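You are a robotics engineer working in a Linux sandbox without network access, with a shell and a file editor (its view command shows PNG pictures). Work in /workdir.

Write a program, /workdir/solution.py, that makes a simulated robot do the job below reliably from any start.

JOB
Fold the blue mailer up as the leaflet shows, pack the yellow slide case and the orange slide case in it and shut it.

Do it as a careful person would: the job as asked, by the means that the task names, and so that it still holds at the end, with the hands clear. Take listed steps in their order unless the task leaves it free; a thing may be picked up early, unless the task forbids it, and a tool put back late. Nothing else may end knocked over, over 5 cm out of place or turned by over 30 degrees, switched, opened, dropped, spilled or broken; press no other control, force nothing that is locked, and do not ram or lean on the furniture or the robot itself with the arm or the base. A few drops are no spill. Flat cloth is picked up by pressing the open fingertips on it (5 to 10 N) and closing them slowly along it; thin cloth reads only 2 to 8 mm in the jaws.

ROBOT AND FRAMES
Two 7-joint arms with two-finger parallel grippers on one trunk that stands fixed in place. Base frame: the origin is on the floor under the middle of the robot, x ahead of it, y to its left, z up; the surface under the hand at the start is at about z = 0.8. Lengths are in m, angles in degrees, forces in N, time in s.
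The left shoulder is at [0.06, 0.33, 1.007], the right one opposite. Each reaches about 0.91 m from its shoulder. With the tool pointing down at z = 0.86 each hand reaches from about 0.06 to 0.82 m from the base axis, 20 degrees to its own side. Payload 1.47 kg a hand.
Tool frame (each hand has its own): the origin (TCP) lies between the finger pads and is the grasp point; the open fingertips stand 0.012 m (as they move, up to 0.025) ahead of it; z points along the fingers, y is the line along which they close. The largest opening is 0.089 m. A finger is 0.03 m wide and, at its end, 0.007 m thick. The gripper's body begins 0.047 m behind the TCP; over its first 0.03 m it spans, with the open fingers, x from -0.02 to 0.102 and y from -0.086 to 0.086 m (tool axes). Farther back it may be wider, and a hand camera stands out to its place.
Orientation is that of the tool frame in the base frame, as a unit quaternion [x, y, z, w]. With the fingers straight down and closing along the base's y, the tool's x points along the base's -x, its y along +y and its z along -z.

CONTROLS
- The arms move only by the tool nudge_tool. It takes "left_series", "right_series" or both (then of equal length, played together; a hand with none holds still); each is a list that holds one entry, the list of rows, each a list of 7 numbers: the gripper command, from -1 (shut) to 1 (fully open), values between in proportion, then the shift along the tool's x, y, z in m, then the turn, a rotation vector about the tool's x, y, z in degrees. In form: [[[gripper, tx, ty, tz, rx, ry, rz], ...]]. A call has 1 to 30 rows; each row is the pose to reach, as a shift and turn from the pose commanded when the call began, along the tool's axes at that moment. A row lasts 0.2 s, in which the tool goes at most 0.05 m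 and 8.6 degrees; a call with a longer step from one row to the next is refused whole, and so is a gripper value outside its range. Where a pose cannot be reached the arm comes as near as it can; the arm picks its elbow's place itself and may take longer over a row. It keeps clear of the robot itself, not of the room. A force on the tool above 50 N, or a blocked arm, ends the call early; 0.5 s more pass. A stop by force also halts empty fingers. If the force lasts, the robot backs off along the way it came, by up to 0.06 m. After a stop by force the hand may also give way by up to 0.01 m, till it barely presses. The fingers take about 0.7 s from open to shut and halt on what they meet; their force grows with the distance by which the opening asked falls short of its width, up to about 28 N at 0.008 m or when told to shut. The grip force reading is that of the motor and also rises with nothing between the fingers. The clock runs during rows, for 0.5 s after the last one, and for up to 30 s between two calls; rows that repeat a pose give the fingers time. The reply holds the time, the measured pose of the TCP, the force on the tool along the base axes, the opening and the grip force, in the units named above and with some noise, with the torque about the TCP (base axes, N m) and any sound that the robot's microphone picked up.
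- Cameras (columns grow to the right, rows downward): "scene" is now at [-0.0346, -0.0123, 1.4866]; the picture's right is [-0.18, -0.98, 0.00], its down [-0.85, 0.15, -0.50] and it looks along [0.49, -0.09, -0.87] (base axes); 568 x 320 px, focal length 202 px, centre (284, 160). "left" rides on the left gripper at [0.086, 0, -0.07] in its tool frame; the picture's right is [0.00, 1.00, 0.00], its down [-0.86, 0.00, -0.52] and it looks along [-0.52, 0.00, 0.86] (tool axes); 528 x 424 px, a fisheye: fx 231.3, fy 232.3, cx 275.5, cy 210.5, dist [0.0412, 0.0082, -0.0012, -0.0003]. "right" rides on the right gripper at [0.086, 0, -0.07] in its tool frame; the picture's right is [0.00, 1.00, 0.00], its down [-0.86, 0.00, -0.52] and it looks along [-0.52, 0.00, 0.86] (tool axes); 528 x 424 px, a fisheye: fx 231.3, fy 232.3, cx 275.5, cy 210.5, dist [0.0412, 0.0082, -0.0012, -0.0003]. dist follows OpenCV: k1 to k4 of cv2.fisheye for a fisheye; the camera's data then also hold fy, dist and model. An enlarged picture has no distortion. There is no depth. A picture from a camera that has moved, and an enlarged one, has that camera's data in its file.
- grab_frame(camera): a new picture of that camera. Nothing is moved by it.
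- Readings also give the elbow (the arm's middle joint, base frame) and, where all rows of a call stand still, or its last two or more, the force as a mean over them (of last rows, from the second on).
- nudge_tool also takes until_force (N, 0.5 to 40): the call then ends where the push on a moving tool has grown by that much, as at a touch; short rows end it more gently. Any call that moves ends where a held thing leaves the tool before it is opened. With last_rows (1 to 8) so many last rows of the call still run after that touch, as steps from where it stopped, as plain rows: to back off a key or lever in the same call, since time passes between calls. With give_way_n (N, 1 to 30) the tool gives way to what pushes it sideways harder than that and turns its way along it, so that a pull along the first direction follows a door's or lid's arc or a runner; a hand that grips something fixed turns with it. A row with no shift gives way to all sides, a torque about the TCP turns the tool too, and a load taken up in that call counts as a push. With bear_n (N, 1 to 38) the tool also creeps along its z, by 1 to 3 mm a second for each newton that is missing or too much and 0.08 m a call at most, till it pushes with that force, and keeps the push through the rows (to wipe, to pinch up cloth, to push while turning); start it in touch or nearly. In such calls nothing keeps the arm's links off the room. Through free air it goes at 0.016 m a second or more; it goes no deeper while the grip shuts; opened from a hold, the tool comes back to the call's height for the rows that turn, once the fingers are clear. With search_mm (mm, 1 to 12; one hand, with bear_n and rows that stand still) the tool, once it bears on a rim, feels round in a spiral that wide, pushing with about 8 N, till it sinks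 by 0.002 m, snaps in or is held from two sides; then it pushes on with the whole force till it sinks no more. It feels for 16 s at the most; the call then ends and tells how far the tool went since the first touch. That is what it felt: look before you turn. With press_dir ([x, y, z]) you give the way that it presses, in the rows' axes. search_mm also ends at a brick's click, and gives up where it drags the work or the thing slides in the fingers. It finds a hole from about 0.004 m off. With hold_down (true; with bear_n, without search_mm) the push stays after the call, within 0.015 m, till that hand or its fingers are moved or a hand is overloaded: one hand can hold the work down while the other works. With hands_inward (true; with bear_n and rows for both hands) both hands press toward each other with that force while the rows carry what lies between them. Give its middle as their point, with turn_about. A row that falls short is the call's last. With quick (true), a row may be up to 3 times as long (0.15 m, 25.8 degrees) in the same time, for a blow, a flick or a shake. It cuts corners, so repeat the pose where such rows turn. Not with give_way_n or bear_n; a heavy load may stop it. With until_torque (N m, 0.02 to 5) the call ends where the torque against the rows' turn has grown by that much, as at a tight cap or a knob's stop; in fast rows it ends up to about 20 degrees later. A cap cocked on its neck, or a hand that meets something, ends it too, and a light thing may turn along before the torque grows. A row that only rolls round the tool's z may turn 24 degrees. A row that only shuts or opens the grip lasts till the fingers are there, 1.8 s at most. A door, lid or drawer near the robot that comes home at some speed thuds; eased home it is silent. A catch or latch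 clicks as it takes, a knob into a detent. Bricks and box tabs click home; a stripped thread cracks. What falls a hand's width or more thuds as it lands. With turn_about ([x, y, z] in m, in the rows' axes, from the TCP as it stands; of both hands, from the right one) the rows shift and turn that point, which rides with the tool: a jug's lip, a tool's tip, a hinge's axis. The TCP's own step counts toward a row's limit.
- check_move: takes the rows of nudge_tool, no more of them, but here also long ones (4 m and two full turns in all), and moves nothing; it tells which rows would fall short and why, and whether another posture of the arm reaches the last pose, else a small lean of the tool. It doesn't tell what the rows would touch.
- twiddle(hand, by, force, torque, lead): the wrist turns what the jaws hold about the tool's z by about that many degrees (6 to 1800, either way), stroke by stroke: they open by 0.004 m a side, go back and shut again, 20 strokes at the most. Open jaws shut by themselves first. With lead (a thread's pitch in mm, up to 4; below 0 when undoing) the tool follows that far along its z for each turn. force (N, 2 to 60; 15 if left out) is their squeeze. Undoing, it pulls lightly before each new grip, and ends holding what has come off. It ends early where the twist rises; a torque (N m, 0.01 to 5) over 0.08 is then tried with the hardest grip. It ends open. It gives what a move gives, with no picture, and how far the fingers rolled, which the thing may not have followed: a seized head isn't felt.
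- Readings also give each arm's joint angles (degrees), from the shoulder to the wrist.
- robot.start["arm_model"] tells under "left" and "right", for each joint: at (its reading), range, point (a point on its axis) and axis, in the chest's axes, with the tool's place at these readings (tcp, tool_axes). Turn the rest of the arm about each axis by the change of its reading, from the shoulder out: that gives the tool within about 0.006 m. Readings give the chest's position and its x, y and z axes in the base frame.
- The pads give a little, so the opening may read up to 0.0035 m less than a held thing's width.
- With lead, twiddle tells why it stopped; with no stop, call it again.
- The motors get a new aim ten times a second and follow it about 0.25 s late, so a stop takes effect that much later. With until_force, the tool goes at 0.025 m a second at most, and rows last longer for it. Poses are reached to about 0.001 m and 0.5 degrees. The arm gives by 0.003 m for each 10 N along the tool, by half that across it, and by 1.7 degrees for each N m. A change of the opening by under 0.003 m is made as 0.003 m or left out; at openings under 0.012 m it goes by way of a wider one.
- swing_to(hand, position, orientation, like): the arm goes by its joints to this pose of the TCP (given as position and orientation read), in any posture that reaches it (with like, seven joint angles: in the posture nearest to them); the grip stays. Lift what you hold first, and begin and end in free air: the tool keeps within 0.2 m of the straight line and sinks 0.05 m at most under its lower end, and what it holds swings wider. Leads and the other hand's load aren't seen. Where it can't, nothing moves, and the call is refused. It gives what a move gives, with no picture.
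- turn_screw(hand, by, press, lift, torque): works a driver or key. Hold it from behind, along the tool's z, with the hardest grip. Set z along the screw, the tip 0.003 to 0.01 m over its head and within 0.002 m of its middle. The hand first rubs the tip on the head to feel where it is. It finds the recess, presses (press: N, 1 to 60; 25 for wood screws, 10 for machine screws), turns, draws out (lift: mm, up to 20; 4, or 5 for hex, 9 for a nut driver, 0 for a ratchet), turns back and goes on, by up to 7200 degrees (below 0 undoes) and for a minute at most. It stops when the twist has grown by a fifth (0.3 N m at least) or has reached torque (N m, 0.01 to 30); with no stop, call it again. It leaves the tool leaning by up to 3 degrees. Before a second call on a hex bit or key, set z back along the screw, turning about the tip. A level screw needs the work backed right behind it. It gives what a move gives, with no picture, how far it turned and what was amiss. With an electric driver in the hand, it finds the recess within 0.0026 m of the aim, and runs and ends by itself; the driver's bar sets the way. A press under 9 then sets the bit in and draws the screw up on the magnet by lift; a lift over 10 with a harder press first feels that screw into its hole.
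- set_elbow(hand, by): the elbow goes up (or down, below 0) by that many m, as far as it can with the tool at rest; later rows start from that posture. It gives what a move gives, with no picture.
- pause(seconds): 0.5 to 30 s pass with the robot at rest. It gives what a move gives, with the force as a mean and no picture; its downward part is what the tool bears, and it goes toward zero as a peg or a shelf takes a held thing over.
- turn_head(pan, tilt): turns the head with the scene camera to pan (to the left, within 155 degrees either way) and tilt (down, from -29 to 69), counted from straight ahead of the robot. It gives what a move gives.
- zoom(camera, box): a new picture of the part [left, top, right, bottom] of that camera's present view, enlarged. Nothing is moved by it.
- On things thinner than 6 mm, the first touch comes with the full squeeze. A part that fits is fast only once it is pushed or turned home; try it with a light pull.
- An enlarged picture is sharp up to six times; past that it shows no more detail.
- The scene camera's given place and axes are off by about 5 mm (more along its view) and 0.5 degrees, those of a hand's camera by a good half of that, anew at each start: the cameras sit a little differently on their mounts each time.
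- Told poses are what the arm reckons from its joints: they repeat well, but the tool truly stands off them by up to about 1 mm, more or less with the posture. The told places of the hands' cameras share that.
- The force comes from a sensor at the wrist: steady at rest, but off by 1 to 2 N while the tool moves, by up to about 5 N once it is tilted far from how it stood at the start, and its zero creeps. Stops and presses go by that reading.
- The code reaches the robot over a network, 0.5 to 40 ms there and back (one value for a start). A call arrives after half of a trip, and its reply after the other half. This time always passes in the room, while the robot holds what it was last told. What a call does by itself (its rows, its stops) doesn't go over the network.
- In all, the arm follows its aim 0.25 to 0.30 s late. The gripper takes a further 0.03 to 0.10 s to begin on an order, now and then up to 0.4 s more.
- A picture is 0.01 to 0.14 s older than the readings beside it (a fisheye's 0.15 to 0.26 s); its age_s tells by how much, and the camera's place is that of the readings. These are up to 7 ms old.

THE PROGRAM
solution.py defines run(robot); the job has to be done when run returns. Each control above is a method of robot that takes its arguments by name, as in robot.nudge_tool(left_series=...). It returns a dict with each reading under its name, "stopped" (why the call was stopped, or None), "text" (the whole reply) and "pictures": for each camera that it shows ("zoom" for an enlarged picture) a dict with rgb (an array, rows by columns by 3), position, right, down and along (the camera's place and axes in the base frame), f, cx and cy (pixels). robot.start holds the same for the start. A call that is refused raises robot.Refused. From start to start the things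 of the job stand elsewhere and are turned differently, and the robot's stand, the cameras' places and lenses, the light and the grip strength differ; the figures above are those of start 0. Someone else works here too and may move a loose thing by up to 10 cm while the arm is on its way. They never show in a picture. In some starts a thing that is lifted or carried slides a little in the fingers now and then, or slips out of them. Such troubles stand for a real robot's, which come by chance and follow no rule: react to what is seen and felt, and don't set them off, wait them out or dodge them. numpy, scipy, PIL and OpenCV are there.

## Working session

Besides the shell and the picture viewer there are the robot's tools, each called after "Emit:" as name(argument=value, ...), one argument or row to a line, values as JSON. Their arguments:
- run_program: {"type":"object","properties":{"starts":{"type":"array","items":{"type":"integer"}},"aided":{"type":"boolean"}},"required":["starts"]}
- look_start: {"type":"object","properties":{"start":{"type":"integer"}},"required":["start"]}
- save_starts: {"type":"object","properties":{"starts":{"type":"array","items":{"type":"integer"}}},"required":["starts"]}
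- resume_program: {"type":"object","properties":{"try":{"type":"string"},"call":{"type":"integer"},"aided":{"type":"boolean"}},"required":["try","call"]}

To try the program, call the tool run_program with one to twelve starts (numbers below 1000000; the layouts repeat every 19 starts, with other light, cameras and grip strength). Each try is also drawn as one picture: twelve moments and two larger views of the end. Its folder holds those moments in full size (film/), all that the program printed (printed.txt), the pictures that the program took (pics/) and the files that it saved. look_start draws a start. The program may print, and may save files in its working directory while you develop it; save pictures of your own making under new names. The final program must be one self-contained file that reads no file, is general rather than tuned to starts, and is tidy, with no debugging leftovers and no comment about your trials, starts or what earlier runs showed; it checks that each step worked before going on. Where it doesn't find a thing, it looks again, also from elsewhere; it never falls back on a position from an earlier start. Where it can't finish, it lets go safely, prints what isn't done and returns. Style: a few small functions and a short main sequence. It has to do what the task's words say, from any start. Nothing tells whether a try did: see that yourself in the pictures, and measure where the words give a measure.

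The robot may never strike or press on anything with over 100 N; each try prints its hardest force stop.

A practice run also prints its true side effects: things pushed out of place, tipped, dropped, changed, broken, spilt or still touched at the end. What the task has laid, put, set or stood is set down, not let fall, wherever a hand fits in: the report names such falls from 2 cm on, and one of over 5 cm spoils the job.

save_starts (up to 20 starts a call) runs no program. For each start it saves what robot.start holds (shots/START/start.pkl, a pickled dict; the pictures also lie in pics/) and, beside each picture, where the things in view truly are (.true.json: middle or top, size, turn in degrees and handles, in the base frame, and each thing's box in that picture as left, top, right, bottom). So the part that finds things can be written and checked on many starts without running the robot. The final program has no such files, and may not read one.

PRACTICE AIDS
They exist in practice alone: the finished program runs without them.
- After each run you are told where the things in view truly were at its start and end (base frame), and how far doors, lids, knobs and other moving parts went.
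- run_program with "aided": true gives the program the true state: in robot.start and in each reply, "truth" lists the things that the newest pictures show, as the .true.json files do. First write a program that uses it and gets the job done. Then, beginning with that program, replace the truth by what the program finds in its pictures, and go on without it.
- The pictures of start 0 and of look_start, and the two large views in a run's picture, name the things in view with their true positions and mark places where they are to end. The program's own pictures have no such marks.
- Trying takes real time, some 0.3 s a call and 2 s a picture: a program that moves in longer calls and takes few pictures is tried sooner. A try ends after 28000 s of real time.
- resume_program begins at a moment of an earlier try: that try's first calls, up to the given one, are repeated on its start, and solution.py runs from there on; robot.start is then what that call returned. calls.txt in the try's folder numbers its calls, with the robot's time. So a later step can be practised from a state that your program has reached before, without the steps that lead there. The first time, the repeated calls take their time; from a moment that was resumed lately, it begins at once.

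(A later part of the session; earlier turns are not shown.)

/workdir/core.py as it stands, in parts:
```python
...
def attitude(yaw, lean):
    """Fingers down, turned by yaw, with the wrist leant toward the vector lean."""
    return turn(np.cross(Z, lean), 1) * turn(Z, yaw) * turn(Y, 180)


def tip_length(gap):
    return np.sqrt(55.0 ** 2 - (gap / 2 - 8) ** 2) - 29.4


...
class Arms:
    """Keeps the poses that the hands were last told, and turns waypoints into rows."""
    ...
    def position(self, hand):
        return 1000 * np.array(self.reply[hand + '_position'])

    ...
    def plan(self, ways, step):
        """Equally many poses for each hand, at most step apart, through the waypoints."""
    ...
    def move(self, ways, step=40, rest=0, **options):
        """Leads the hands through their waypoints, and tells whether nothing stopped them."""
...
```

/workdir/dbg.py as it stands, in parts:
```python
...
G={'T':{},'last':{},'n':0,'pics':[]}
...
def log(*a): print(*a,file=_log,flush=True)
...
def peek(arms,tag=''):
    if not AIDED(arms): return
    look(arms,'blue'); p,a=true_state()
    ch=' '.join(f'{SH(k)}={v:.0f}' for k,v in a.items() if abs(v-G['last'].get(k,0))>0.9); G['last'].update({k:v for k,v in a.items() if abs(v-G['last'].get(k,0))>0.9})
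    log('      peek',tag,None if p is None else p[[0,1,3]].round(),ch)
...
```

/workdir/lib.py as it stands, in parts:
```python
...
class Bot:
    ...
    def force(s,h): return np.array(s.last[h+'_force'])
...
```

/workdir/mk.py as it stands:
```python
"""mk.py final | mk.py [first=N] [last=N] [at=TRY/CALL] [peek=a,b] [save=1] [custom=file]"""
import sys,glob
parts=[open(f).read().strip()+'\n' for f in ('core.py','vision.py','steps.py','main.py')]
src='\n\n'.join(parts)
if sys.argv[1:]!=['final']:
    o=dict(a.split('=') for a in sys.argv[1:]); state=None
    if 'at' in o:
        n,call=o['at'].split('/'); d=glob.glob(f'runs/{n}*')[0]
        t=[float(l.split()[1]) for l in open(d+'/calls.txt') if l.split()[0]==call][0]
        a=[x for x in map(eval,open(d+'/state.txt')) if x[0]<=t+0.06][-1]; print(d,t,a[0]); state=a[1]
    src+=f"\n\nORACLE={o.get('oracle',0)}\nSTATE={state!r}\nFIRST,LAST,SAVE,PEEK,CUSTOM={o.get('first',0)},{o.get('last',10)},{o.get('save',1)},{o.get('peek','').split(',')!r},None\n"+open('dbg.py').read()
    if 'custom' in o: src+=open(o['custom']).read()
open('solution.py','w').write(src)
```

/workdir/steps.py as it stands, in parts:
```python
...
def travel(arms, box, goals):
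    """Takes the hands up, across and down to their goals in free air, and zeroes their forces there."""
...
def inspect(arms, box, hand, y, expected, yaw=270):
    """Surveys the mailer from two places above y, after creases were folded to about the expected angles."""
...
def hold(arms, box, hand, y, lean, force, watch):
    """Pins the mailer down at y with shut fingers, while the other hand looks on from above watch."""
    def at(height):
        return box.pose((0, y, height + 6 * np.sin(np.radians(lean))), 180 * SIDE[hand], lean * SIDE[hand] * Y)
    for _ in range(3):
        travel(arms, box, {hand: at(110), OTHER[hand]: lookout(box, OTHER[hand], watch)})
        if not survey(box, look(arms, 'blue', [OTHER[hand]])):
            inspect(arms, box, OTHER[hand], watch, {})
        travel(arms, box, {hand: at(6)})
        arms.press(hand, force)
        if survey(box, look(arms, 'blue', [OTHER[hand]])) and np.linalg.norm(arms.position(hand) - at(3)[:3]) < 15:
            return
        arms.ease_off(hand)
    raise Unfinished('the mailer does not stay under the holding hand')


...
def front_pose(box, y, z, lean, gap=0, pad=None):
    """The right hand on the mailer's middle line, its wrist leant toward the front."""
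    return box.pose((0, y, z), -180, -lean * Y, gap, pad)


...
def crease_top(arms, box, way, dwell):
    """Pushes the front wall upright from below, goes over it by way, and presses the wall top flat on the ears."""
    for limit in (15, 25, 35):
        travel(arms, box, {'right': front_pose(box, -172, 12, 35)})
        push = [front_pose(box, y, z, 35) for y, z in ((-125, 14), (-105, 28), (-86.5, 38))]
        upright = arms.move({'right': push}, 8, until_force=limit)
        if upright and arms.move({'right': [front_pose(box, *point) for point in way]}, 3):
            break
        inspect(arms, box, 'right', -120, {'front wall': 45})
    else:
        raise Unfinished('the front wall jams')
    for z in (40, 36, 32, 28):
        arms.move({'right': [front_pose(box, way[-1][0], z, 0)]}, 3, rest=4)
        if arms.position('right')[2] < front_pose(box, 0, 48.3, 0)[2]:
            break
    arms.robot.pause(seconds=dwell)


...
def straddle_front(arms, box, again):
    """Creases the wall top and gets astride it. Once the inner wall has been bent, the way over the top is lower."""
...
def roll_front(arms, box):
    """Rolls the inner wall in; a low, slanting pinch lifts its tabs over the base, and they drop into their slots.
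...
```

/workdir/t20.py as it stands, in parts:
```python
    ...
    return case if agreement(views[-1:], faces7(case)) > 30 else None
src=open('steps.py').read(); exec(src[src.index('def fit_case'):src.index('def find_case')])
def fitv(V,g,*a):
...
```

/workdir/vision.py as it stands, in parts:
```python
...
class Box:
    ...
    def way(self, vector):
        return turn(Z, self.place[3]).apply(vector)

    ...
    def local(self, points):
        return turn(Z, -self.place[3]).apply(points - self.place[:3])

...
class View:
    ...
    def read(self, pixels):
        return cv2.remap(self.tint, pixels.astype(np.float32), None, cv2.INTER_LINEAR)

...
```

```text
truly, at the end (base frame, m): blue mailer middle [0.382, 0.163, 0.816], turned 1.0 degrees; blue mailer inside top [0.382, 0.164, 0.818], turned 1.0 degrees; blue mailer wall top middle [0.383, 0.089, 0.862], turned to 81.1 degrees (shut 90.0, open 0.0); blue mailer lid flap middle [0.383, 0.097, 0.846], turned to 87.5 degrees (shut 90.0, open 0.0); blue mailer front wall middle [0.383, 0.086, 0.839], turned to 89.4 degrees (shut 90.0, open 0.0); blue mailer inner wall middle [0.383, 0.093, 0.84], turned to 97.8 degrees (shut 90.0, open 0.0); blue mailer lid middle [0.382, 0.17, 0.863], turned to 91.9 degrees (shut 90.0, open 0.0); blue mailer back wall middle [0.381, 0.24, 0.839], turned to 87.2 degrees (shut 90.0, open 0.0); blue mailer left back ear middle [0.33, 0.236, 0.839], turned to 89.3 degrees (shut 90.0, open 0.0); blue mailer right back ear middle [0.433, 0.236, 0.839], turned to 89.3 degrees (shut 90.0, open 0.0); blue mailer left lid wing middle [0.313, 0.166, 0.846], turned to 100.8 degrees (shut 90.0, open 0.0); blue mailer right lid wing middle [0.451, 0.167, 0.846], turned to 101.3 degrees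 (shut 90.0, open 0.0); blue mailer left side middle [0.305, 0.162, 0.839], turned to 89.0 degrees (shut 90.0, open 0.0); blue mailer right side middle [0.459, 0.163, 0.839], turned to 89.0 degrees (shut 90.0, open 0.0); packing board middle [0.38, 0.195, 0.807], turned -90.0 degrees; mailer leaflet middle [0.63, 0.195, 0.933], turned -90.0 degrees
truly, parts that move: blue mailer back wall turns from 90 (shut) to 0 (open) degrees: -0 at the start, -0.1 to 90.6 on the way, 87.2 at the end; blue mailer right side turns from 90 (shut) to 0 (open) degrees: 0 at the start, 0 to 145.1 on the way, 89 at the end; blue mailer right back ear turns from 90 (shut) to 0 (open) degrees: 0 at the start, -25.3 to 146.2 on the way, 89.3 at the end; blue mailer left side turns from 90 (shut) to 0 (open) degrees: 0 at the start, 0 to 143.2 on the way, 89 at the end; blue mailer left back ear turns from 90 (shut) to 0 (open) degrees: 0 at the start, -20.2 to 148.5 on the way, 89.3 at the end; blue mailer front wall turns from 90 (shut) to 0 (open) degrees: -0 at the start, -0 to 90.7 on the way, 89.4 at the end; blue mailer lid turns from 90 (shut) to 0 (open) degrees: 0 at the start, -0.3 to 91.9 on the way, 91.9 at the end; blue mailer right front ear turns from 90 (shut) to 0 (open) degrees: -0 at the start, -25.3 to 147.4 on the way, 89.6 at the end
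all done 716.8

start 87: the program ran to its end; ended at 762 s after 365 calls; force stops 0; side effects: none; picture: runs/064_start87/film.png
truly, at the start (base frame, m): blue mailer middle [0.326, 0.126, 0.816], turned 0.0 degrees; yellow slide case middle [0.258, -0.133, 0.824], turned 0.0 degrees; blue mailer inside top [0.326, 0.127, 0.818], turned 0.0 degrees; orange slide case middle [0.387, -0.173, 0.824], turned -47.0 degrees; mailer leaflet middle [0.58, 0.145, 0.933], turned -90.0 degrees; blue mailer right back ear middle [0.425, 0.224, 0.816], turned to 0.0 degrees (shut 90.0, open 0.0); blue mailer right side middle [0.425, 0.126, 0.816], turned to 0.0 degrees (shut 90.0, open 0.0); blue mailer inner wall middle [0.326, -0.025, 0.816], turned to 0.0 degrees (shut 90.0, open 0.0); blue mailer back wall middle [0.326, 0.225, 0.816], turned to -0.0 degrees (shut 90.0, open 0.0); packing board middle [0.326, 0.152, 0.807], turned -90.0 degrees; blue mailer wall top middle [0.326, 0.001, 0.816], turned to 0.0 degrees (shut 90.0, open 0.0); blue mailer right lid wing middle [0.415, 0.322, 0.816], turned to 0.0 degrees (shut 90.0, open 0.0); blue mailer right front ear middle [0.425, 0.024, 0.816], turned to -0.0 degrees (shut 90.0, open 0.0); blue mailer front wall middle [0.326, 0.026, 0.816], turned to -0.0 degrees (shut 90.0, open 0.0); blue mailer lid middle [0.326, 0.319, 0.816], turned to 0.0 degrees (shut 90.0, open 0.0); blue mailer left back ear middle [0.227, 0.224, 0.816], turned to 0.0 degrees (shut 90.0, open 0.0)
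truly, at the end (base frame, m): blue mailer middle [0.364, 0.125, 0.816], turned -2.0 degrees; blue mailer inside top [0.364, 0.127, 0.818], turned -2.0 degrees; blue mailer wall top middle [0.361, 0.052, 0.862], turned to 81.7 degrees (shut 90.0, open 0.0); blue mailer lid flap middle [0.362, 0.06, 0.843], turned to 87.7 degrees (shut 90.0, open 0.0); blue mailer front wall middle [0.361, 0.048, 0.839], turned to 89.4 degrees (shut 90.0, open 0.0); blue mailer inner wall middle [0.361, 0.055, 0.84], turned to 97.3 degrees (shut 90.0, open 0.0); blue mailer lid middle [0.365, 0.131, 0.861], turned to 92.1 degrees (shut 90.0, open 0.0); blue mailer back wall middle [0.367, 0.202, 0.839], turned to 88.1 degrees (shut 90.0, open 0.0); blue mailer left back ear middle [0.316, 0.201, 0.839], turned to 89.4 degrees (shut 90.0, open 0.0); blue mailer right back ear middle [0.419, 0.196, 0.839], turned to 89.4 degrees (shut 90.0, open 0.0); blue mailer left lid wing middle [0.296, 0.131, 0.844], turned to 102.2 degrees (shut 90.0, open 0.0); blue mailer right lid wing middle [0.433, 0.126, 0.844], turned to 102.3 degrees (shut 90.0, open 0.0); blue mailer left side middle [0.288, 0.128, 0.839], turned to 89.1 degrees (shut 90.0, open 0.0); blue mailer right side middle [0.441, 0.122, 0.839], turned to 89.1 degrees (shut 90.0, open 0.0); packing board middle [0.326, 0.153, 0.807], turned -90.0 degrees; mailer leaflet middle [0.58, 0.145, 0.933], turned -90.0 degrees
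truly, parts that move: blue mailer right back ear turns from 90 (shut) to 0 (open) degrees: 0 at the start, -21.2 to 149.7 on the way, 89.4 at the end; blue mailer right side turns from 90 (shut) to 0 (open) degrees: 0 at the start, 0 to 143.6 on the way, 89.1 at the end; blue mailer inner wall turns from 90 (shut) to 0 (open) degrees: 0 at the start, 0 to 111.2 on the way, 97.3 at the end; blue mailer back wall turns from 90 (shut) to 0 (open) degrees: -0 at the start, -0.1 to 90.6 on the way, 88.1 at the end; blue mailer wall top turns from 90 (shut) to 0 (open) degrees: 0 at the start, 0 to 98.3 on the way, 81.7 at the end; blue mailer right lid wing turns from 90 (shut) to 0 (open) degrees: 0 at the start, 0 to 172 on the way, 102.3 at the end; blue mailer right front ear turns from 90 (shut) to 0 (open) degrees: -0 at the start, -21.2 to 146.9 on the way, 89.6 at the end; blue mailer front wall turns from 90 (shut) to 0 (open) degrees: -0 at the start, -0 to 90.7 on the way, 89.4 at the end
all done 752.0

start 89: the program ran to its end; ended at 746 s after 361 calls; force stops 1, the hardest at 50 N; side effects: none; picture: runs/064_start89/film.png
truly, at the start (base frame, m): blue mailer middle [0.43, 0.068, 0.816], turned 0.0 degrees; yellow slide case middle [0.362, -0.19, 0.824], turned 0.0 degrees; blue mailer inside top [0.43, 0.07, 0.818], turned 0.0 degrees; orange slide case middle [0.459, -0.2, 0.824], turned -95.0 degrees; blue mailer left side middle [0.331, 0.068, 0.816], turned to 0.0 degrees (shut 90.0, open 0.0); blue mailer left back ear middle [0.331, 0.167, 0.816], turned to 0.0 degrees (shut 90.0, open 0.0); blue mailer inner wall middle [0.43, -0.082, 0.816], turned to 0.0 degrees (shut 90.0, open 0.0); blue mailer back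 wall middle [0.43, 0.168, 0.816], turned to -0.0 degrees (shut 90.0, open 0.0); packing board middle [0.43, 0.095, 0.807], turned -90.0 degrees; blue mailer wall top middle [0.43, -0.057, 0.816], turned to 0.0 degrees (shut 90.0, open 0.0); blue mailer left front ear middle [0.331, -0.033, 0.816], turned to -0.0 degrees (shut 90.0, open 0.0); blue mailer front wall middle [0.43, -0.031, 0.816], turned to -0.0 degrees (shut 90.0, open 0.0); blue mailer left lid wing middle [0.341, 0.264, 0.816], turned to 0.0 degrees (shut 90.0, open 0.0); blue mailer lid middle [0.43, 0.262, 0.816], turned to 0.0 degrees (shut 90.0, open 0.0); blue mailer right side middle [0.529, 0.068, 0.816], turned to 0.0 degrees (shut 90.0, open 0.0); blue mailer right back ear middle [0.529, 0.167, 0.816], turned to 0.0 degrees (shut 90.0, open 0.0)
truly, at the end (base frame, m): blue mailer middle [0.429, 0.077, 0.816], turned 0.0 degrees; blue mailer inside top [0.429, 0.079, 0.818], turned 0.0 degrees; blue mailer wall top middle [0.429, 0.004, 0.862], turned to 80.9 degrees (shut 90.0, open 0.0); blue mailer front wall middle [0.429, 0.001, 0.839], turned to 89.4 degrees (shut 90.0, open 0.0); blue mailer inner wall middle [0.429, 0.008, 0.84], turned to 98.1 degrees (shut 90.0, open 0.0); blue mailer lid flap middle [0.429, 0.012, 0.84], turned to 85.5 degrees (shut 90.0, open 0.0); blue mailer lid middle [0.429, 0.084, 0.86], turned to 94.1 degrees (shut 90.0, open 0.0); blue mailer back wall middle [0.43, 0.155, 0.839], turned to 87.4 degrees (shut 90.0, open 0.0); blue mailer left back ear middle [0.379, 0.151, 0.839], turned to 89.4 degrees (shut 90.0, open 0.0); blue mailer right back ear middle [0.481, 0.15, 0.839], turned to 89.4 degrees (shut 90.0, open 0.0); blue mailer right lid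 wing middle [0.498, 0.081, 0.843], turned to 102.4 degrees (shut 90.0, open 0.0); blue mailer left lid wing middle [0.361, 0.083, 0.843], turned to 101.9 degrees (shut 90.0, open 0.0); blue mailer left side middle [0.353, 0.078, 0.839], turned to 90.4 degrees (shut 90.0, open 0.0); blue mailer right side middle [0.506, 0.077, 0.839], turned to 89.8 degrees (shut 90.0, open 0.0); packing board middle [0.43, 0.095, 0.807], turned -90.0 degrees; mailer leaflet middle [0.68, 0.095, 0.933], turned -90.0 degrees
truly, parts that move: blue mailer left side turns from 90 (shut) to 0 (open) degrees: 0 at the start, 0 to 145.2 on the way, 90.4 at the end; blue mailer left back ear turns from 90 (shut) to 0 (open) degrees: 0 at the start, -25.7 to 147.8 on the way, 89.4 at the end; blue mailer inner wall turns from 90 (shut) to 0 (open) degrees: 0 at the start, 0 to 109.5 on the way, 98.1 at the end; blue mailer back wall turns from 90 (shut) to 0 (open) degrees: -0 at the start, -0.1 to 90.5 on the way, 87.4 at the end; blue mailer wall top turns from 90 (shut) to 0 (open) degrees: 0 at the start, 0 to 98.4 on the way, 80.9 at the end; blue mailer left front ear turns from 90 (shut) to 0 (open) degrees: -0 at the start, -25.7 to 149.4 on the way, 89.6 at the end; blue mailer front wall turns from 90 (shut) to 0 (open) degrees: -0 at the start, -0 to 90.7 on the way, 89.4 at the end; blue mailer left lid wing turns from 90 (shut) to 0 (open) degrees: 0 at the start, 0 to 172 on the way, 101.9 at the end
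all done 737.2

start 90: the program ran to its end; ended at 801 s after 402 calls; force stops 0; side effects: none; picture: runs/064_start90/film.png
truly, at the start (base frame, m): blue mailer middle [0.32, 0.041, 0.816], turned 1.0 degrees; yellow slide case middle [0.251, -0.237, 0.824], turned 68.0 degrees; blue mailer inside top [0.32, 0.043, 0.818], turned 1.0 degrees; orange slide case middle [0.391, -0.217, 0.824], turned 1.0 degrees; mailer leaflet middle [0.58, 0.095, 0.933], turned -90.0 degrees; blue mailer right side middle [0.419, 0.042, 0.816], turned to 0.0 degrees (shut 90.0, open 0.0); blue mailer right back ear middle [0.418, 0.141, 0.816], turned to 0.0 degrees (shut 90.0, open 0.0); blue mailer back wall middle [0.319, 0.14, 0.816], turned to -0.0 degrees (shut 90.0, open 0.0); packing board middle [0.32, 0.068, 0.807], turned -89.0 degrees; blue mailer right front ear middle [0.42, -0.06, 0.816], turned to -0.0 degrees (shut 90.0, open 0.0); blue mailer front wall middle [0.321, -0.058, 0.816], turned to -0.0 degrees (shut 90.0, open 0.0); blue mailer inner wall middle [0.322, -0.11, 0.816], turned to 0.0 degrees (shut 90.0, open 0.0); blue mailer right lid wing middle [0.407, 0.238, 0.816], turned to 0.0 degrees (shut 90.0, open 0.0); blue mailer left side middle [0.221, 0.04, 0.816], turned to 0.0 degrees (shut 90.0, open 0.0); blue mailer wall top middle [0.322, -0.084, 0.816], turned to 0.0 degrees (shut 90.0, open 0.0); blue mailer lid middle [0.318, 0.234, 0.816], turned to 0.0 degrees (shut 90.0, open 0.0)
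truly, at the end (base frame, m): blue mailer middle [0.361, 0.037, 0.816], turned -2.0 degrees; blue mailer inside top [0.361, 0.039, 0.818], turned -2.0 degrees; blue mailer wall top middle [0.358, -0.037, 0.862], turned to 81.0 degrees (shut 90.0, open 0.0); blue mailer lid flap middle [0.358, -0.029, 0.843], turned to 88.2 degrees (shut 90.0, open 0.0); blue mailer front wall middle [0.358, -0.04, 0.839], turned to 89.4 degrees (shut 90.0, open 0.0); blue mailer inner wall middle [0.358, -0.033, 0.84], turned to 98.0 degrees (shut 90.0, open 0.0); blue mailer lid middle [0.361, 0.043, 0.861], turned to 91.6 degrees (shut 90.0, open 0.0); blue mailer back wall middle [0.364, 0.114, 0.839], turned to 88.6 degrees (shut 90.0, open 0.0); blue mailer left back ear middle [0.312, 0.112, 0.839], turned to 89.4 degrees (shut 90.0, open 0.0); blue mailer right back ear middle [0.415, 0.108, 0.839], turned to 89.4 degrees (shut 90.0, open 0.0); blue mailer left lid wing middle [0.292, 0.043, 0.844], turned to 100.3 degrees (shut 90.0, open 0.0); blue mailer right lid wing middle [0.429, 0.037, 0.844], turned to 102.1 degrees (shut 90.0, open 0.0); blue mailer left side middle [0.284, 0.04, 0.839], turned to 89.1 degrees (shut 90.0, open 0.0); blue mailer right side middle [0.438, 0.034, 0.839], turned to 89.1 degrees (shut 90.0, open 0.0); packing board middle [0.32, 0.068, 0.807], turned -89.0 degrees; mailer leaflet middle [0.58, 0.095, 0.933], turned -90.0 degrees
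truly, parts that move: blue mailer right side turns from 90 (shut) to 0 (open) degrees: 0 at the start, 0 to 144.2 on the way, 89.1 at the end; blue mailer right back ear turns from 90 (shut) to 0 (open) degrees: 0 at the start, -23 to 145 on the way, 89.4 at the end; blue mailer back wall turns from 90 (shut) to 0 (open) degrees: -0 at the start, -0.1 to 90.6 on the way, 88.6 at the end; blue mailer right front ear turns from 90 (shut) to 0 (open) degrees: -0 at the start, -23.1 to 147.2 on the way, 89.6 at the end; blue mailer front wall turns from 90 (shut) to 0 (open) degrees: -0 at the start, -0 to 90.7 on the way, 89.4 at the end; blue mailer inner wall turns from 90 (shut) to 0 (open) degrees: 0 at the start, 0 to 111.2 on the way, 98 at the end; blue mailer right lid wing turns from 90 (shut) to 0 (open) degrees: 0 at the start, 0 to 172 on the way, 102.1 at the end; blue mailer left side turns from 90 (shut) to 0 (open) degrees: 0 at the start, 0 to 145.4 on the way, 89.1 at the end
all done 791.5

start 91: the program ran to its end; ended at 751 s after 361 calls; force stops 0; side effects: none; picture: runs/064_start91/film.png
truly, at the start (base frame, m): blue mailer middle [0.33, 0.118, 0.816], turned 0.0 degrees; yellow slide case middle [0.275, -0.132, 0.824], turned 164.0 degrees; blue mailer inside top [0.33, 0.12, 0.818], turned 0.0 degrees; orange slide case middle [0.398, -0.14, 0.824], turned 0.0 degrees; blue mailer right side middle [0.429, 0.118, 0.816], turned to 0.0 degrees (shut 90.0, open 0.0); blue mailer back wall middle [0.33, 0.218, 0.816], turned to -0.0 degrees (shut 90.0, open 0.0); packing board middle [0.33, 0.145, 0.807], turned -90.0 degrees; blue mailer right back ear middle [0.429, 0.217, 0.816], turned to 0.0 degrees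 (shut 90.0, open 0.0); blue mailer inner wall middle [0.33, -0.032, 0.816], turned to 0.0 degrees (shut 90.0, open 0.0); mailer leaflet middle [0.595, 0.146, 0.933], turned -90.0 degrees; blue mailer front wall middle [0.33, 0.019, 0.816], turned to -0.0 degrees (shut 90.0, open 0.0); blue mailer left side middle [0.231, 0.118, 0.816], turned to 0.0 degrees (shut 90.0, open 0.0); blue mailer wall top middle [0.33, -0.007, 0.816], turned to 0.0 degrees (shut 90.0, open 0.0); blue mailer right front ear middle [0.429, 0.017, 0.816], turned to -0.0 degrees (shut 90.0, open 0.0); blue mailer left back ear middle [0.231, 0.217, 0.816], turned to 0.0 degrees (shut 90.0, open 0.0); blue mailer lid middle [0.33, 0.312, 0.816], turned to 0.0 degrees (shut 90.0, open 0.0)
truly, at the end (base frame, m): blue mailer middle [0.36, 0.113, 0.816], turned -2.0 degrees; blue mailer inside top [0.36, 0.115, 0.818], turned -2.0 degrees; blue mailer wall top middle [0.358, 0.039, 0.862], turned to 82.6 degrees (shut 90.0, open 0.0); blue mailer front wall middle [0.358, 0.036, 0.839], turned to 89.4 degrees (shut 90.0, open 0.0); blue mailer lid flap middle [0.358, 0.047, 0.842], turned to 87.6 degrees (shut 90.0, open 0.0); blue mailer inner wall middle [0.358, 0.043, 0.84], turned to 96.4 degrees (shut 90.0, open 0.0); blue mailer lid middle [0.36, 0.119, 0.861], turned to 92.3 degrees (shut 90.0, open 0.0); blue mailer back wall middle [0.362, 0.19, 0.839], turned to 88.5 degrees (shut 90.0, open 0.0); blue mailer left back ear middle [0.311, 0.188, 0.839], turned to 89.4 degrees (shut 90.0, open 0.0); blue mailer right back ear middle [0.414, 0.185, 0.839], turned to 89.4 degrees (shut 90.0, open 0.0); blue mailer left lid wing middle [0.292, 0.118, 0.844], turned to 102.0 degrees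 (shut 90.0, open 0.0); blue mailer right lid wing middle [0.429, 0.114, 0.844], turned to 102.0 degrees (shut 90.0, open 0.0); blue mailer left side middle [0.283, 0.115, 0.839], turned to 89.2 degrees (shut 90.0, open 0.0); blue mailer right side middle [0.437, 0.111, 0.839], turned to 89.2 degrees (shut 90.0, open 0.0); packing board middle [0.33, 0.145, 0.807], turned -90.0 degrees; mailer leaflet middle [0.595, 0.146, 0.933], turned -90.0 degrees
truly, parts that move: blue mailer right side turns from 90 (shut) to 0 (open) degrees: 0 at the start, 0 to 142.6 on the way, 89.2 at the end; blue mailer back wall turns from 90 (shut) to 0 (open) degrees: -0 at the start, -0.1 to 90.6 on the way, 88.5 at the end; blue mailer right back ear turns from 90 (shut) to 0 (open) degrees: 0 at the start, -18.4 to 148.1 on the way, 89.4 at the end; blue mailer inner wall turns from 90 (shut) to 0 (open) degrees: 0 at the start, 0 to 111.4 on the way, 96.4 at the end; blue mailer front wall turns from 90 (shut) to 0 (open) degrees: -0 at the start, -0 to 90.6 on the way, 89.4 at the end; blue mailer left side turns from 90 (shut) to 0 (open) degrees: 0 at the start, 0 to 146.4 on the way, 89.2 at the end; blue mailer wall top turns from 90 (shut) to 0 (open) degrees: 0 at the start, 0 to 98.2 on the way, 82.6 at the end; blue mailer right front ear turns from 90 (shut) to 0 (open) degrees: -0 at the start, -18.5 to 149.1 on the way, 89.6 at the end
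all done 741.5

start 93: the program ran to its end; ended at 750 s after 363 calls; force stops 0; side effects: none; picture: runs/064_start93/film.png
truly, at the start (base frame, m): blue mailer middle [0.319, 0.107, 0.816], turned 0.0 degrees; yellow slide case middle [0.249, -0.151, 0.824], turned 0.0 degrees; blue mailer inside top [0.319, 0.109, 0.818], turned 0.0 degrees; orange slide case middle [0.352, -0.202, 0.824], turned 96.0 degrees; blue mailer inner wall middle [0.318, -0.044, 0.816], turned to 0.0 degrees (shut 90.0, open 0.0); blue mailer wall top middle [0.318, -0.018, 0.816], turned to 0.0 degrees (shut 90.0, open 0.0); blue mailer right front ear middle [0.417, 0.005, 0.816], turned to -0.0 degrees (shut 90.0, open 0.0); blue mailer front wall middle [0.318, 0.008, 0.816], turned to -0.0 degrees (shut 90.0, open 0.0); mailer leaflet middle [0.58, 0.145, 0.933], turned -90.0 degrees; blue mailer right side middle [0.418, 0.107, 0.816], turned to 0.0 degrees (shut 90.0, open 0.0); blue mailer back wall middle [0.319, 0.206, 0.816], turned to -0.0 degrees (shut 90.0, open 0.0); blue mailer right back ear middle [0.418, 0.205, 0.816], turned to 0.0 degrees (shut 90.0, open 0.0); packing board middle [0.319, 0.134, 0.807], turned -90.0 degrees; blue mailer left front ear middle [0.219, 0.006, 0.816], turned to -0.0 degrees (shut 90.0, open 0.0); blue mailer left side middle [0.219, 0.108, 0.816], turned to 0.0 degrees (shut 90.0, open 0.0); blue mailer left back ear middle [0.22, 0.206, 0.816], turned to 0.0 degrees (shut 90.0, open 0.0)
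truly, at the end (base frame, m): blue mailer middle [0.361, 0.103, 0.816], turned 0.0 degrees; blue mailer inside top [0.361, 0.104, 0.818], turned 0.0 degrees; blue mailer wall top middle [0.362, 0.029, 0.862], turned to 81.3 degrees (shut 90.0, open 0.0); blue mailer lid flap middle [0.361, 0.037, 0.843], turned to 88.5 degrees (shut 90.0, open 0.0); blue mailer front wall middle [0.362, 0.026, 0.839], turned to 89.4 degrees (shut 90.0, open 0.0); blue mailer inner wall middle [0.361, 0.033, 0.84], turned to 97.7 degrees (shut 90.0, open 0.0); blue mailer lid middle [0.361, 0.108, 0.861], turned to 91.4 degrees (shut 90.0, open 0.0); blue mailer back wall middle [0.361, 0.18, 0.839], turned to 88.9 degrees (shut 90.0, open 0.0); blue mailer left back ear middle [0.31, 0.176, 0.839], turned to 89.5 degrees (shut 90.0, open 0.0); blue mailer right back ear middle [0.412, 0.176, 0.839], turned to 89.5 degrees (shut 90.0, open 0.0); blue mailer left lid wing middle [0.293, 0.105, 0.844], turned to 101.9 degrees (shut 90.0, open 0.0); blue mailer right lid wing middle [0.43, 0.106, 0.844], turned to 101.8 degrees (shut 90.0, open 0.0); blue mailer left side middle [0.284, 0.102, 0.839], turned to 89.1 degrees (shut 90.0, open 0.0); blue mailer right side middle [0.438, 0.103, 0.839], turned to 89.1 degrees (shut 90.0, open 0.0); packing board middle [0.319, 0.134, 0.807], turned -90.0 degrees; mailer leaflet middle [0.58, 0.145, 0.933], turned -90.0 degrees
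truly, parts that move: blue mailer inner wall turns from 90 (shut) to 0 (open) degrees: 0 at the start, 0 to 110.4 on the way, 97.7 at the end; blue mailer wall top turns from 90 (shut) to 0 (open) degrees: 0 at the start, 0 to 98.5 on the way, 81.3 at the end; blue mailer right front ear turns from 90 (shut) to 0 (open) degrees: -0 at the start, -18.2 to 147.3 on the way, 89.6 at the end; blue mailer front wall turns from 90 (shut) to 0 (open) degrees: -0 at the start, -0 to 90.7 on the way, 89.4 at the end; blue mailer right side turns from 90 (shut) to 0 (open) degrees: 0 at the start, 0 to 142.5 on the way, 89.1 at the end; blue mailer back wall turns from 90 (shut) to 0 (open) degrees: -0 at the start, -0.1 to 90.6 on the way, 88.9 at the end; blue mailer right back ear turns from 90 (shut) to 0 (open) degrees: 0 at the start, -18.1 to 148.1 on the way, 89.5 at the end; blue mailer left front ear turns from 90 (shut) to 0 (open) degrees: -0 at the start, -23.8 to 145.8 on the way, 89.6 at the end
all done 740.1

start 94: the program ran to its end; ended at 728 s after 348 calls; force stops 0; side effects: none; picture: runs/064_start94/film.png
truly, at the start (base frame, m): blue mailer middle [0.48, 0.168, 0.816], turned 0.0 degrees; yellow slide case middle [0.425, -0.156, 0.82], turned 180.0 degrees; blue mailer inside top [0.48, 0.17, 0.818], turned 0.0 degrees; orange slide case middle [0.542, -0.073, 0.824], turned 58.0 degrees; blue mailer inner wall middle [0.48, 0.018, 0.816], turned to 0.0 degrees (shut 90.0, open 0.0); blue mailer left back ear middle [0.381, 0.267, 0.816], turned to 0.0 degrees (shut 90.0, open 0.0); blue mailer wall top middle [0.48, 0.043, 0.816], turned to 0.0 degrees (shut 90.0, open 0.0); blue mailer left side middle [0.381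, 0.168, 0.816], turned to 0.0 degrees (shut 90.0, open 0.0); blue mailer back wall middle [0.48, 0.268, 0.816], turned to -0.0 degrees (shut 90.0, open 0.0); blue mailer front wall middle [0.48, 0.069, 0.816], turned to -0.0 degrees (shut 90.0, open 0.0); blue mailer left lid wing middle [0.391, 0.364, 0.816], turned to 0.0 degrees (shut 90.0, open 0.0); blue mailer left front ear middle [0.381, 0.067, 0.816], turned to -0.0 degrees (shut 90.0, open 0.0); packing board middle [0.48, 0.195, 0.807], turned -90.0 degrees; blue mailer lid middle [0.48, 0.362, 0.816], turned to 0.0 degrees (shut 90.0, open 0.0); blue mailer right front ear middle [0.579, 0.067, 0.816], turned to -0.0 degrees (shut 90.0, open 0.0); blue mailer right back ear middle [0.579, 0.267, 0.816], turned to 0.0 degrees (shut 90.0, open 0.0)
truly, at the end (base frame, m): blue mailer middle [0.478, 0.164, 0.816], turned 0.0 degrees; blue mailer inside top [0.478, 0.165, 0.818], turned 0.0 degrees; blue mailer wall top middle [0.479, 0.09, 0.862], turned to 80.3 degrees (shut 90.0, open 0.0); blue mailer lid flap middle [0.479, 0.099, 0.843], turned to 86.6 degrees (shut 90.0, open 0.0); blue mailer front wall middle [0.479, 0.087, 0.839], turned to 89.4 degrees (shut 90.0, open 0.0); blue mailer inner wall middle [0.479, 0.094, 0.84], turned to 98.7 degrees (shut 90.0, open 0.0); blue mailer lid middle [0.478, 0.171, 0.861], turned to 93.0 degrees (shut 90.0, open 0.0); blue mailer back wall middle [0.478, 0.241, 0.839], turned to 87.3 degrees (shut 90.0, open 0.0); blue mailer right back ear middle [0.529, 0.238, 0.839], turned to 89.3 degrees (shut 90.0, open 0.0); blue mailer left back ear middle [0.427, 0.237, 0.839], turned to 89.4 degrees (shut 90.0, open 0.0); blue mailer left lid wing middle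 [0.41, 0.167, 0.844], turned to 101.0 degrees (shut 90.0, open 0.0); blue mailer right lid wing middle [0.547, 0.169, 0.844], turned to 100.9 degrees (shut 90.0, open 0.0); blue mailer left side middle [0.402, 0.163, 0.839], turned to 89.8 degrees (shut 90.0, open 0.0); blue mailer right side middle [0.555, 0.164, 0.839], turned to 89.2 degrees (shut 90.0, open 0.0); packing board middle [0.48, 0.195, 0.807], turned -90.0 degrees; mailer leaflet middle [0.738, 0.195, 0.933], turned -90.0 degrees
truly, parts that move: blue mailer inner wall turns from 90 (shut) to 0 (open) degrees: 0 at the start, 0 to 110.5 on the way, 98.7 at the end; blue mailer left back ear turns from 90 (shut) to 0 (open) degrees: 0 at the start, -27.9 to 147.2 on the way, 89.4 at the end; blue mailer wall top turns from 90 (shut) to 0 (open) degrees: 0 at the start, 0 to 98.4 on the way, 80.3 at the end; blue mailer left side turns from 90 (shut) to 0 (open) degrees: 0 at the start, 0 to 146.4 on the way, 89.8 at the end; blue mailer back wall turns from 90 (shut) to 0 (open) degrees: -0 at the start, -0.1 to 90.6 on the way, 87.3 at the end; blue mailer front wall turns from 90 (shut) to 0 (open) degrees: -0 at the start, -0 to 90.6 on the way, 89.4 at the end; blue mailer left lid wing turns from 90 (shut) to 0 (open) degrees: 0 at the start, 0 to 171.2 on the way, 101 at the end; blue mailer left front ear turns from 90 (shut) to 0 (open) degrees: -0 at the start, -27.9 to 147.9 on the way, 89.6 at the end
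all done 718.2
```

```bash
cd /workdir; python mk.py final; cp solution.py old/final_064.py; grep -H "STOP" runs/064*/log.txt | grep -v "as much as was asked" | cut -c1-420; for s in 83 89; do grep -B3 -A12 "crease_top.*STOP" runs/064_start$s/log.txt | cut -c1-200; grep "^== roll" runs/064_start$s/log.txt; done; grep -h "^== roll" runs/064*/log.txt
```

```text
runs/064_start83/log.txt:    312.7 crease_top r e=0.0,0.0,0.0 F=0.3,-1.4,-0.3 g=0.0/18 STOP stopped in row 1 (left hand): the force on the tool passed its limit at 50 N (the readings are from after the stop); the commanded pose is now the measured one[[0.1, 0.9, 2.6], [0.4, -1.2, -0.3]]
runs/064_start89/log.txt:    310.2 crease_top r e=0.0,0.0,0.0 F=0.6,-0.8,-0.3 g=0.0/22 STOP stopped in row 3 (left hand): the force on the tool passed its limit at 50 N (the readings are from after the stop); the commanded pose is now the measured one[[-0.9, 0.4, 2.4], [0.4, -0.5, -0.4]]
    284.5 raise_front r e=-1.3,-0.4,-0.6 F=-0.2,-0.1,-0.3 g=45.2/0 
   sv10 t=292 [97, 96] [ 0.1  1.  -0.4] FRW=28/29 IW=13/10  9.9s
    312.1 crease_top r e=-0.9,-0.8,-0.8 F=-1.0,-2.2,-3.7 g=0.0/18 
    312.7 crease_top r e=0.0,0.0,0.0 F=0.3,-1.4,-0.3 g=0.0/18 STOP stopped in row 1 (left hand): the force on the tool passed its limit at 50 N (the readings are from after the stop); the commanded po
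    313.9 press l e=0.1,-0.1,6.9 F=-11.4,5.6,29.2 g=0.4/0 
    314.8 press l e=3.2,-1.4,7.6 F=-4.9,0.4,23.9 g=0.8/1 
    315.6 press l e=4.5,-1.3,9.8 F=-5.1,-0.1,31.4 g=1.2/2 
    316.4 press l e=5.9,-1.2,10.0 F=-3.2,1.9,30.4 g=1.2/2 
    317.1 press l e=6.6,-1.7,10.4 F=-0.5,-1.6,27.9 g=1.2/2 
    317.9 press l e=6.8,-1.3,11.5 F=-2.5,1.7,32.3 g=1.2/2 
    318.7 press l e=7.5,-1.7,11.4 F=0.1,-2.1,30.0 g=1.2/2 
   sv11 t=327 [92, 79] [0.3 1.6 0.3] FRW=32/40  7.6s
    344.2 crease_top r e=-0.5,-0.3,-1.4 F=0.2,-1.9,-1.1 g=0.0/18 
    349.9 crease_top r e=0.2,3.5,6.6 F=-1.5,1.1,9.3 g=0.0/16 
    351.7 crease_top r e=0.5,4.1,7.2 F=-2.8,0.6,11.7 g=0.0/18 
    360.4 straddle_front r e=0.1,-0.1,-0.4 F=0.0,-0.7,1.1 g=64.0/0 
== roll and lock the front wall 254.6 [ 72 -28 -52 167  34  20 -10] [ 36   4  10 116  -1  60 136]
    282.0 raise_front r e=-0.4,-0.3,0.7 F=-0.1,-0.4,-0.1 g=44.8/0 
   sv10 t=289 [99, 94] [-0.2  2.7  0.2] FRW=28/30 IW=17/11  9.8s
    309.2 crease_top r e=-0.4,-0.7,-0.9 F=-0.3,-2.1,-3.8 g=0.0/22 
    310.2 crease_top r e=0.0,0.0,0.0 F=0.6,-0.8,-0.3 g=0.0/22 STOP stopped in row 3 (left hand): the force on the tool passed its limit at 50 N (the readings are from after the stop); the commanded po
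    311.3 press l e=0.1,0.2,7.0 F=-7.7,2.5,19.1 g=0.4/0 
    312.3 press l e=2.3,-0.4,10.4 F=-6.6,1.1,23.9 g=0.8/2 
    313.0 press l e=4.0,-0.7,12.5 F=-5.7,0.4,29.8 g=0.8/2 
    313.8 press l e=5.6,-0.7,13.1 F=-3.6,-0.2,28.6 g=0.8/2 
    314.5 press l e=6.5,-0.6,14.0 F=-2.2,0.9,29.5 g=0.8/2 
    315.3 press l e=7.1,-0.8,14.7 F=-1.4,0.5,30.6 g=0.8/2 
   sv11 t=323 [83, 76] [-0.1  3.3 -0. ] FRW=42/42 IW=17/11  8.0s
   MOVED [ 0. 11.  0. -0.]
    340.9 crease_top r e=-0.6,-0.6,0.4 F=1.0,-1.8,-0.9 g=0.0/22 
    346.7 crease_top r e=0.2,3.8,8.4 F=0.0,1.4,8.8 g=0.0/22 
    348.4 crease_top r e=0.2,3.9,8.6 F=-1.0,0.4,10.6 g=0.0/22 
    350.2 crease_top r e=0.3,4.3,8.7 F=-0.5,1.1,10.5 g=0.0/21 
== roll and lock the front wall 252.8 [  9   0   7 145  60  39 -33] [ 42  19  -4  96   1  66 128]
== roll and lock the front wall 250.3 [ 49 -13 -15 159  69  28 -28] [ 22  -2  19 122   1  60 131]
== roll and lock the front wall 291.0 [ 52 -29 -44 169  31  30 -18] [ 33   9  18 110  -3  62 145]
== roll and lock the front wall 260.9 [-12   5  12 138  49  48 -38] [ 40  41   5  62  -4  78 134]
== roll and lock the front wall 255.7 [ 54 -20 -26 165  59  26 -25] [ 28   1  17 119  -1  60 136]
== roll and lock the front wall 254.6 [ 72 -28 -52 167  34  20 -10] [ 36   4  10 116  -1  60 136]
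== roll and lock the front wall 255.7 [ 36 -13 -37 156  43  42 -35] [ 55  26  -8  86   3  69 137]
== roll and lock the front wall 256.8 [ 44 -26 -36 168  39  32 -24] [ 36  12  15 106  -4  63 143]
== roll and lock the front wall 252.8 [  9   0   7 145  60  39 -33] [ 42  19  -4  96   1  66 128]
== roll and lock the front wall 287.0 [ 47 -16 -18 162  63  30 -28] [ 42  -1   2 121   0  60 135]
== roll and lock the front wall 249.3 [ 34 -22 -23 166  49  35 -29] [ 24  13  28 106  -6  63 144]
== roll and lock the front wall 254.6 [ 56 -32 -46 171  28  26 -12] [ 33   8  18 111  -3  62 142]
== roll and lock the front wall 257.6 [-11   7  10 136  49  48 -38] [ 50  43 -14  58  10  79 127]
```

```bash
cd /workdir && python - <<'E'
s=open('steps.py').read()
old=s[s.index("    for limit in (15, 25, 35):"):s.index("        inspect(arms, box, 'right', -120, {'front wall': 45})")]
new='''    for _ in range(3):
        travel(arms, box, {'right': front_pose(box, -172, 12, 35)})
        push = [front_pose(box, y, way[0][1] - lower, 35) for y, lower in ((-125, 32), (-105, 18), (-86.5, 8))]
        if arms.move({'right': push}, 8) and arms.move({'right': [front_pose(box, *point) for point in way]}, 3):
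            break
'''
open('steps.py','w').write(s.replace(old,new))
E
awk '$2>291 && $2<313' runs/064_start83/calls.txt | tr '\n' ';'; echo; awk '$2>288 && $2<311' runs/064_start89/calls.txt | tr '\n' ';'
cat > exp.py <<'E'
def _x(arms,box):
    arms.bearing={'left':32}
    straddle_front(arms,box,False); log('doubled',roll_front(arms,box)); peek(arms)
_m=Arms.move
def _rows(self,ways,step=40,rest=0,**k):
    import sys
    if sys._getframe(1).f_code.co_name=='crease_top' and len(ways['right'])>1:
        P=self.plan(ways,step)['right']; ok=True
        for i in range(0,len(P),3):
            ok=_m(self,{'right':P[i:i+3]},step+1); log('      at',G['box'].local(self.position('right')+tip_length(0)*attitude(self.aim['right'][3],self.aim['right'][4:7]).apply(Z)).round(),'L',self.force('left').round(1)); peek(self)
            if not ok: break
        return ok
    return _m(self,ways,step,rest,**k)
Arms.move=_rows
CUSTOM=[('x',_x)]
E
```

```text
140 292.0 s nudge_tool;141 292.1 s grab_frame;142 306.0 s nudge_tool;143 307.8 s nudge_tool;144 312.1 s nudge_tool;145 312.7 s nudge_tool;
138 288.3 s nudge_tool;139 289.4 s nudge_tool;140 289.4 s grab_frame;141 303.2 s nudge_tool;142 304.9 s nudge_tool;143 309.2 s nudge_tool;144 310.2 s nudge_tool;
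```

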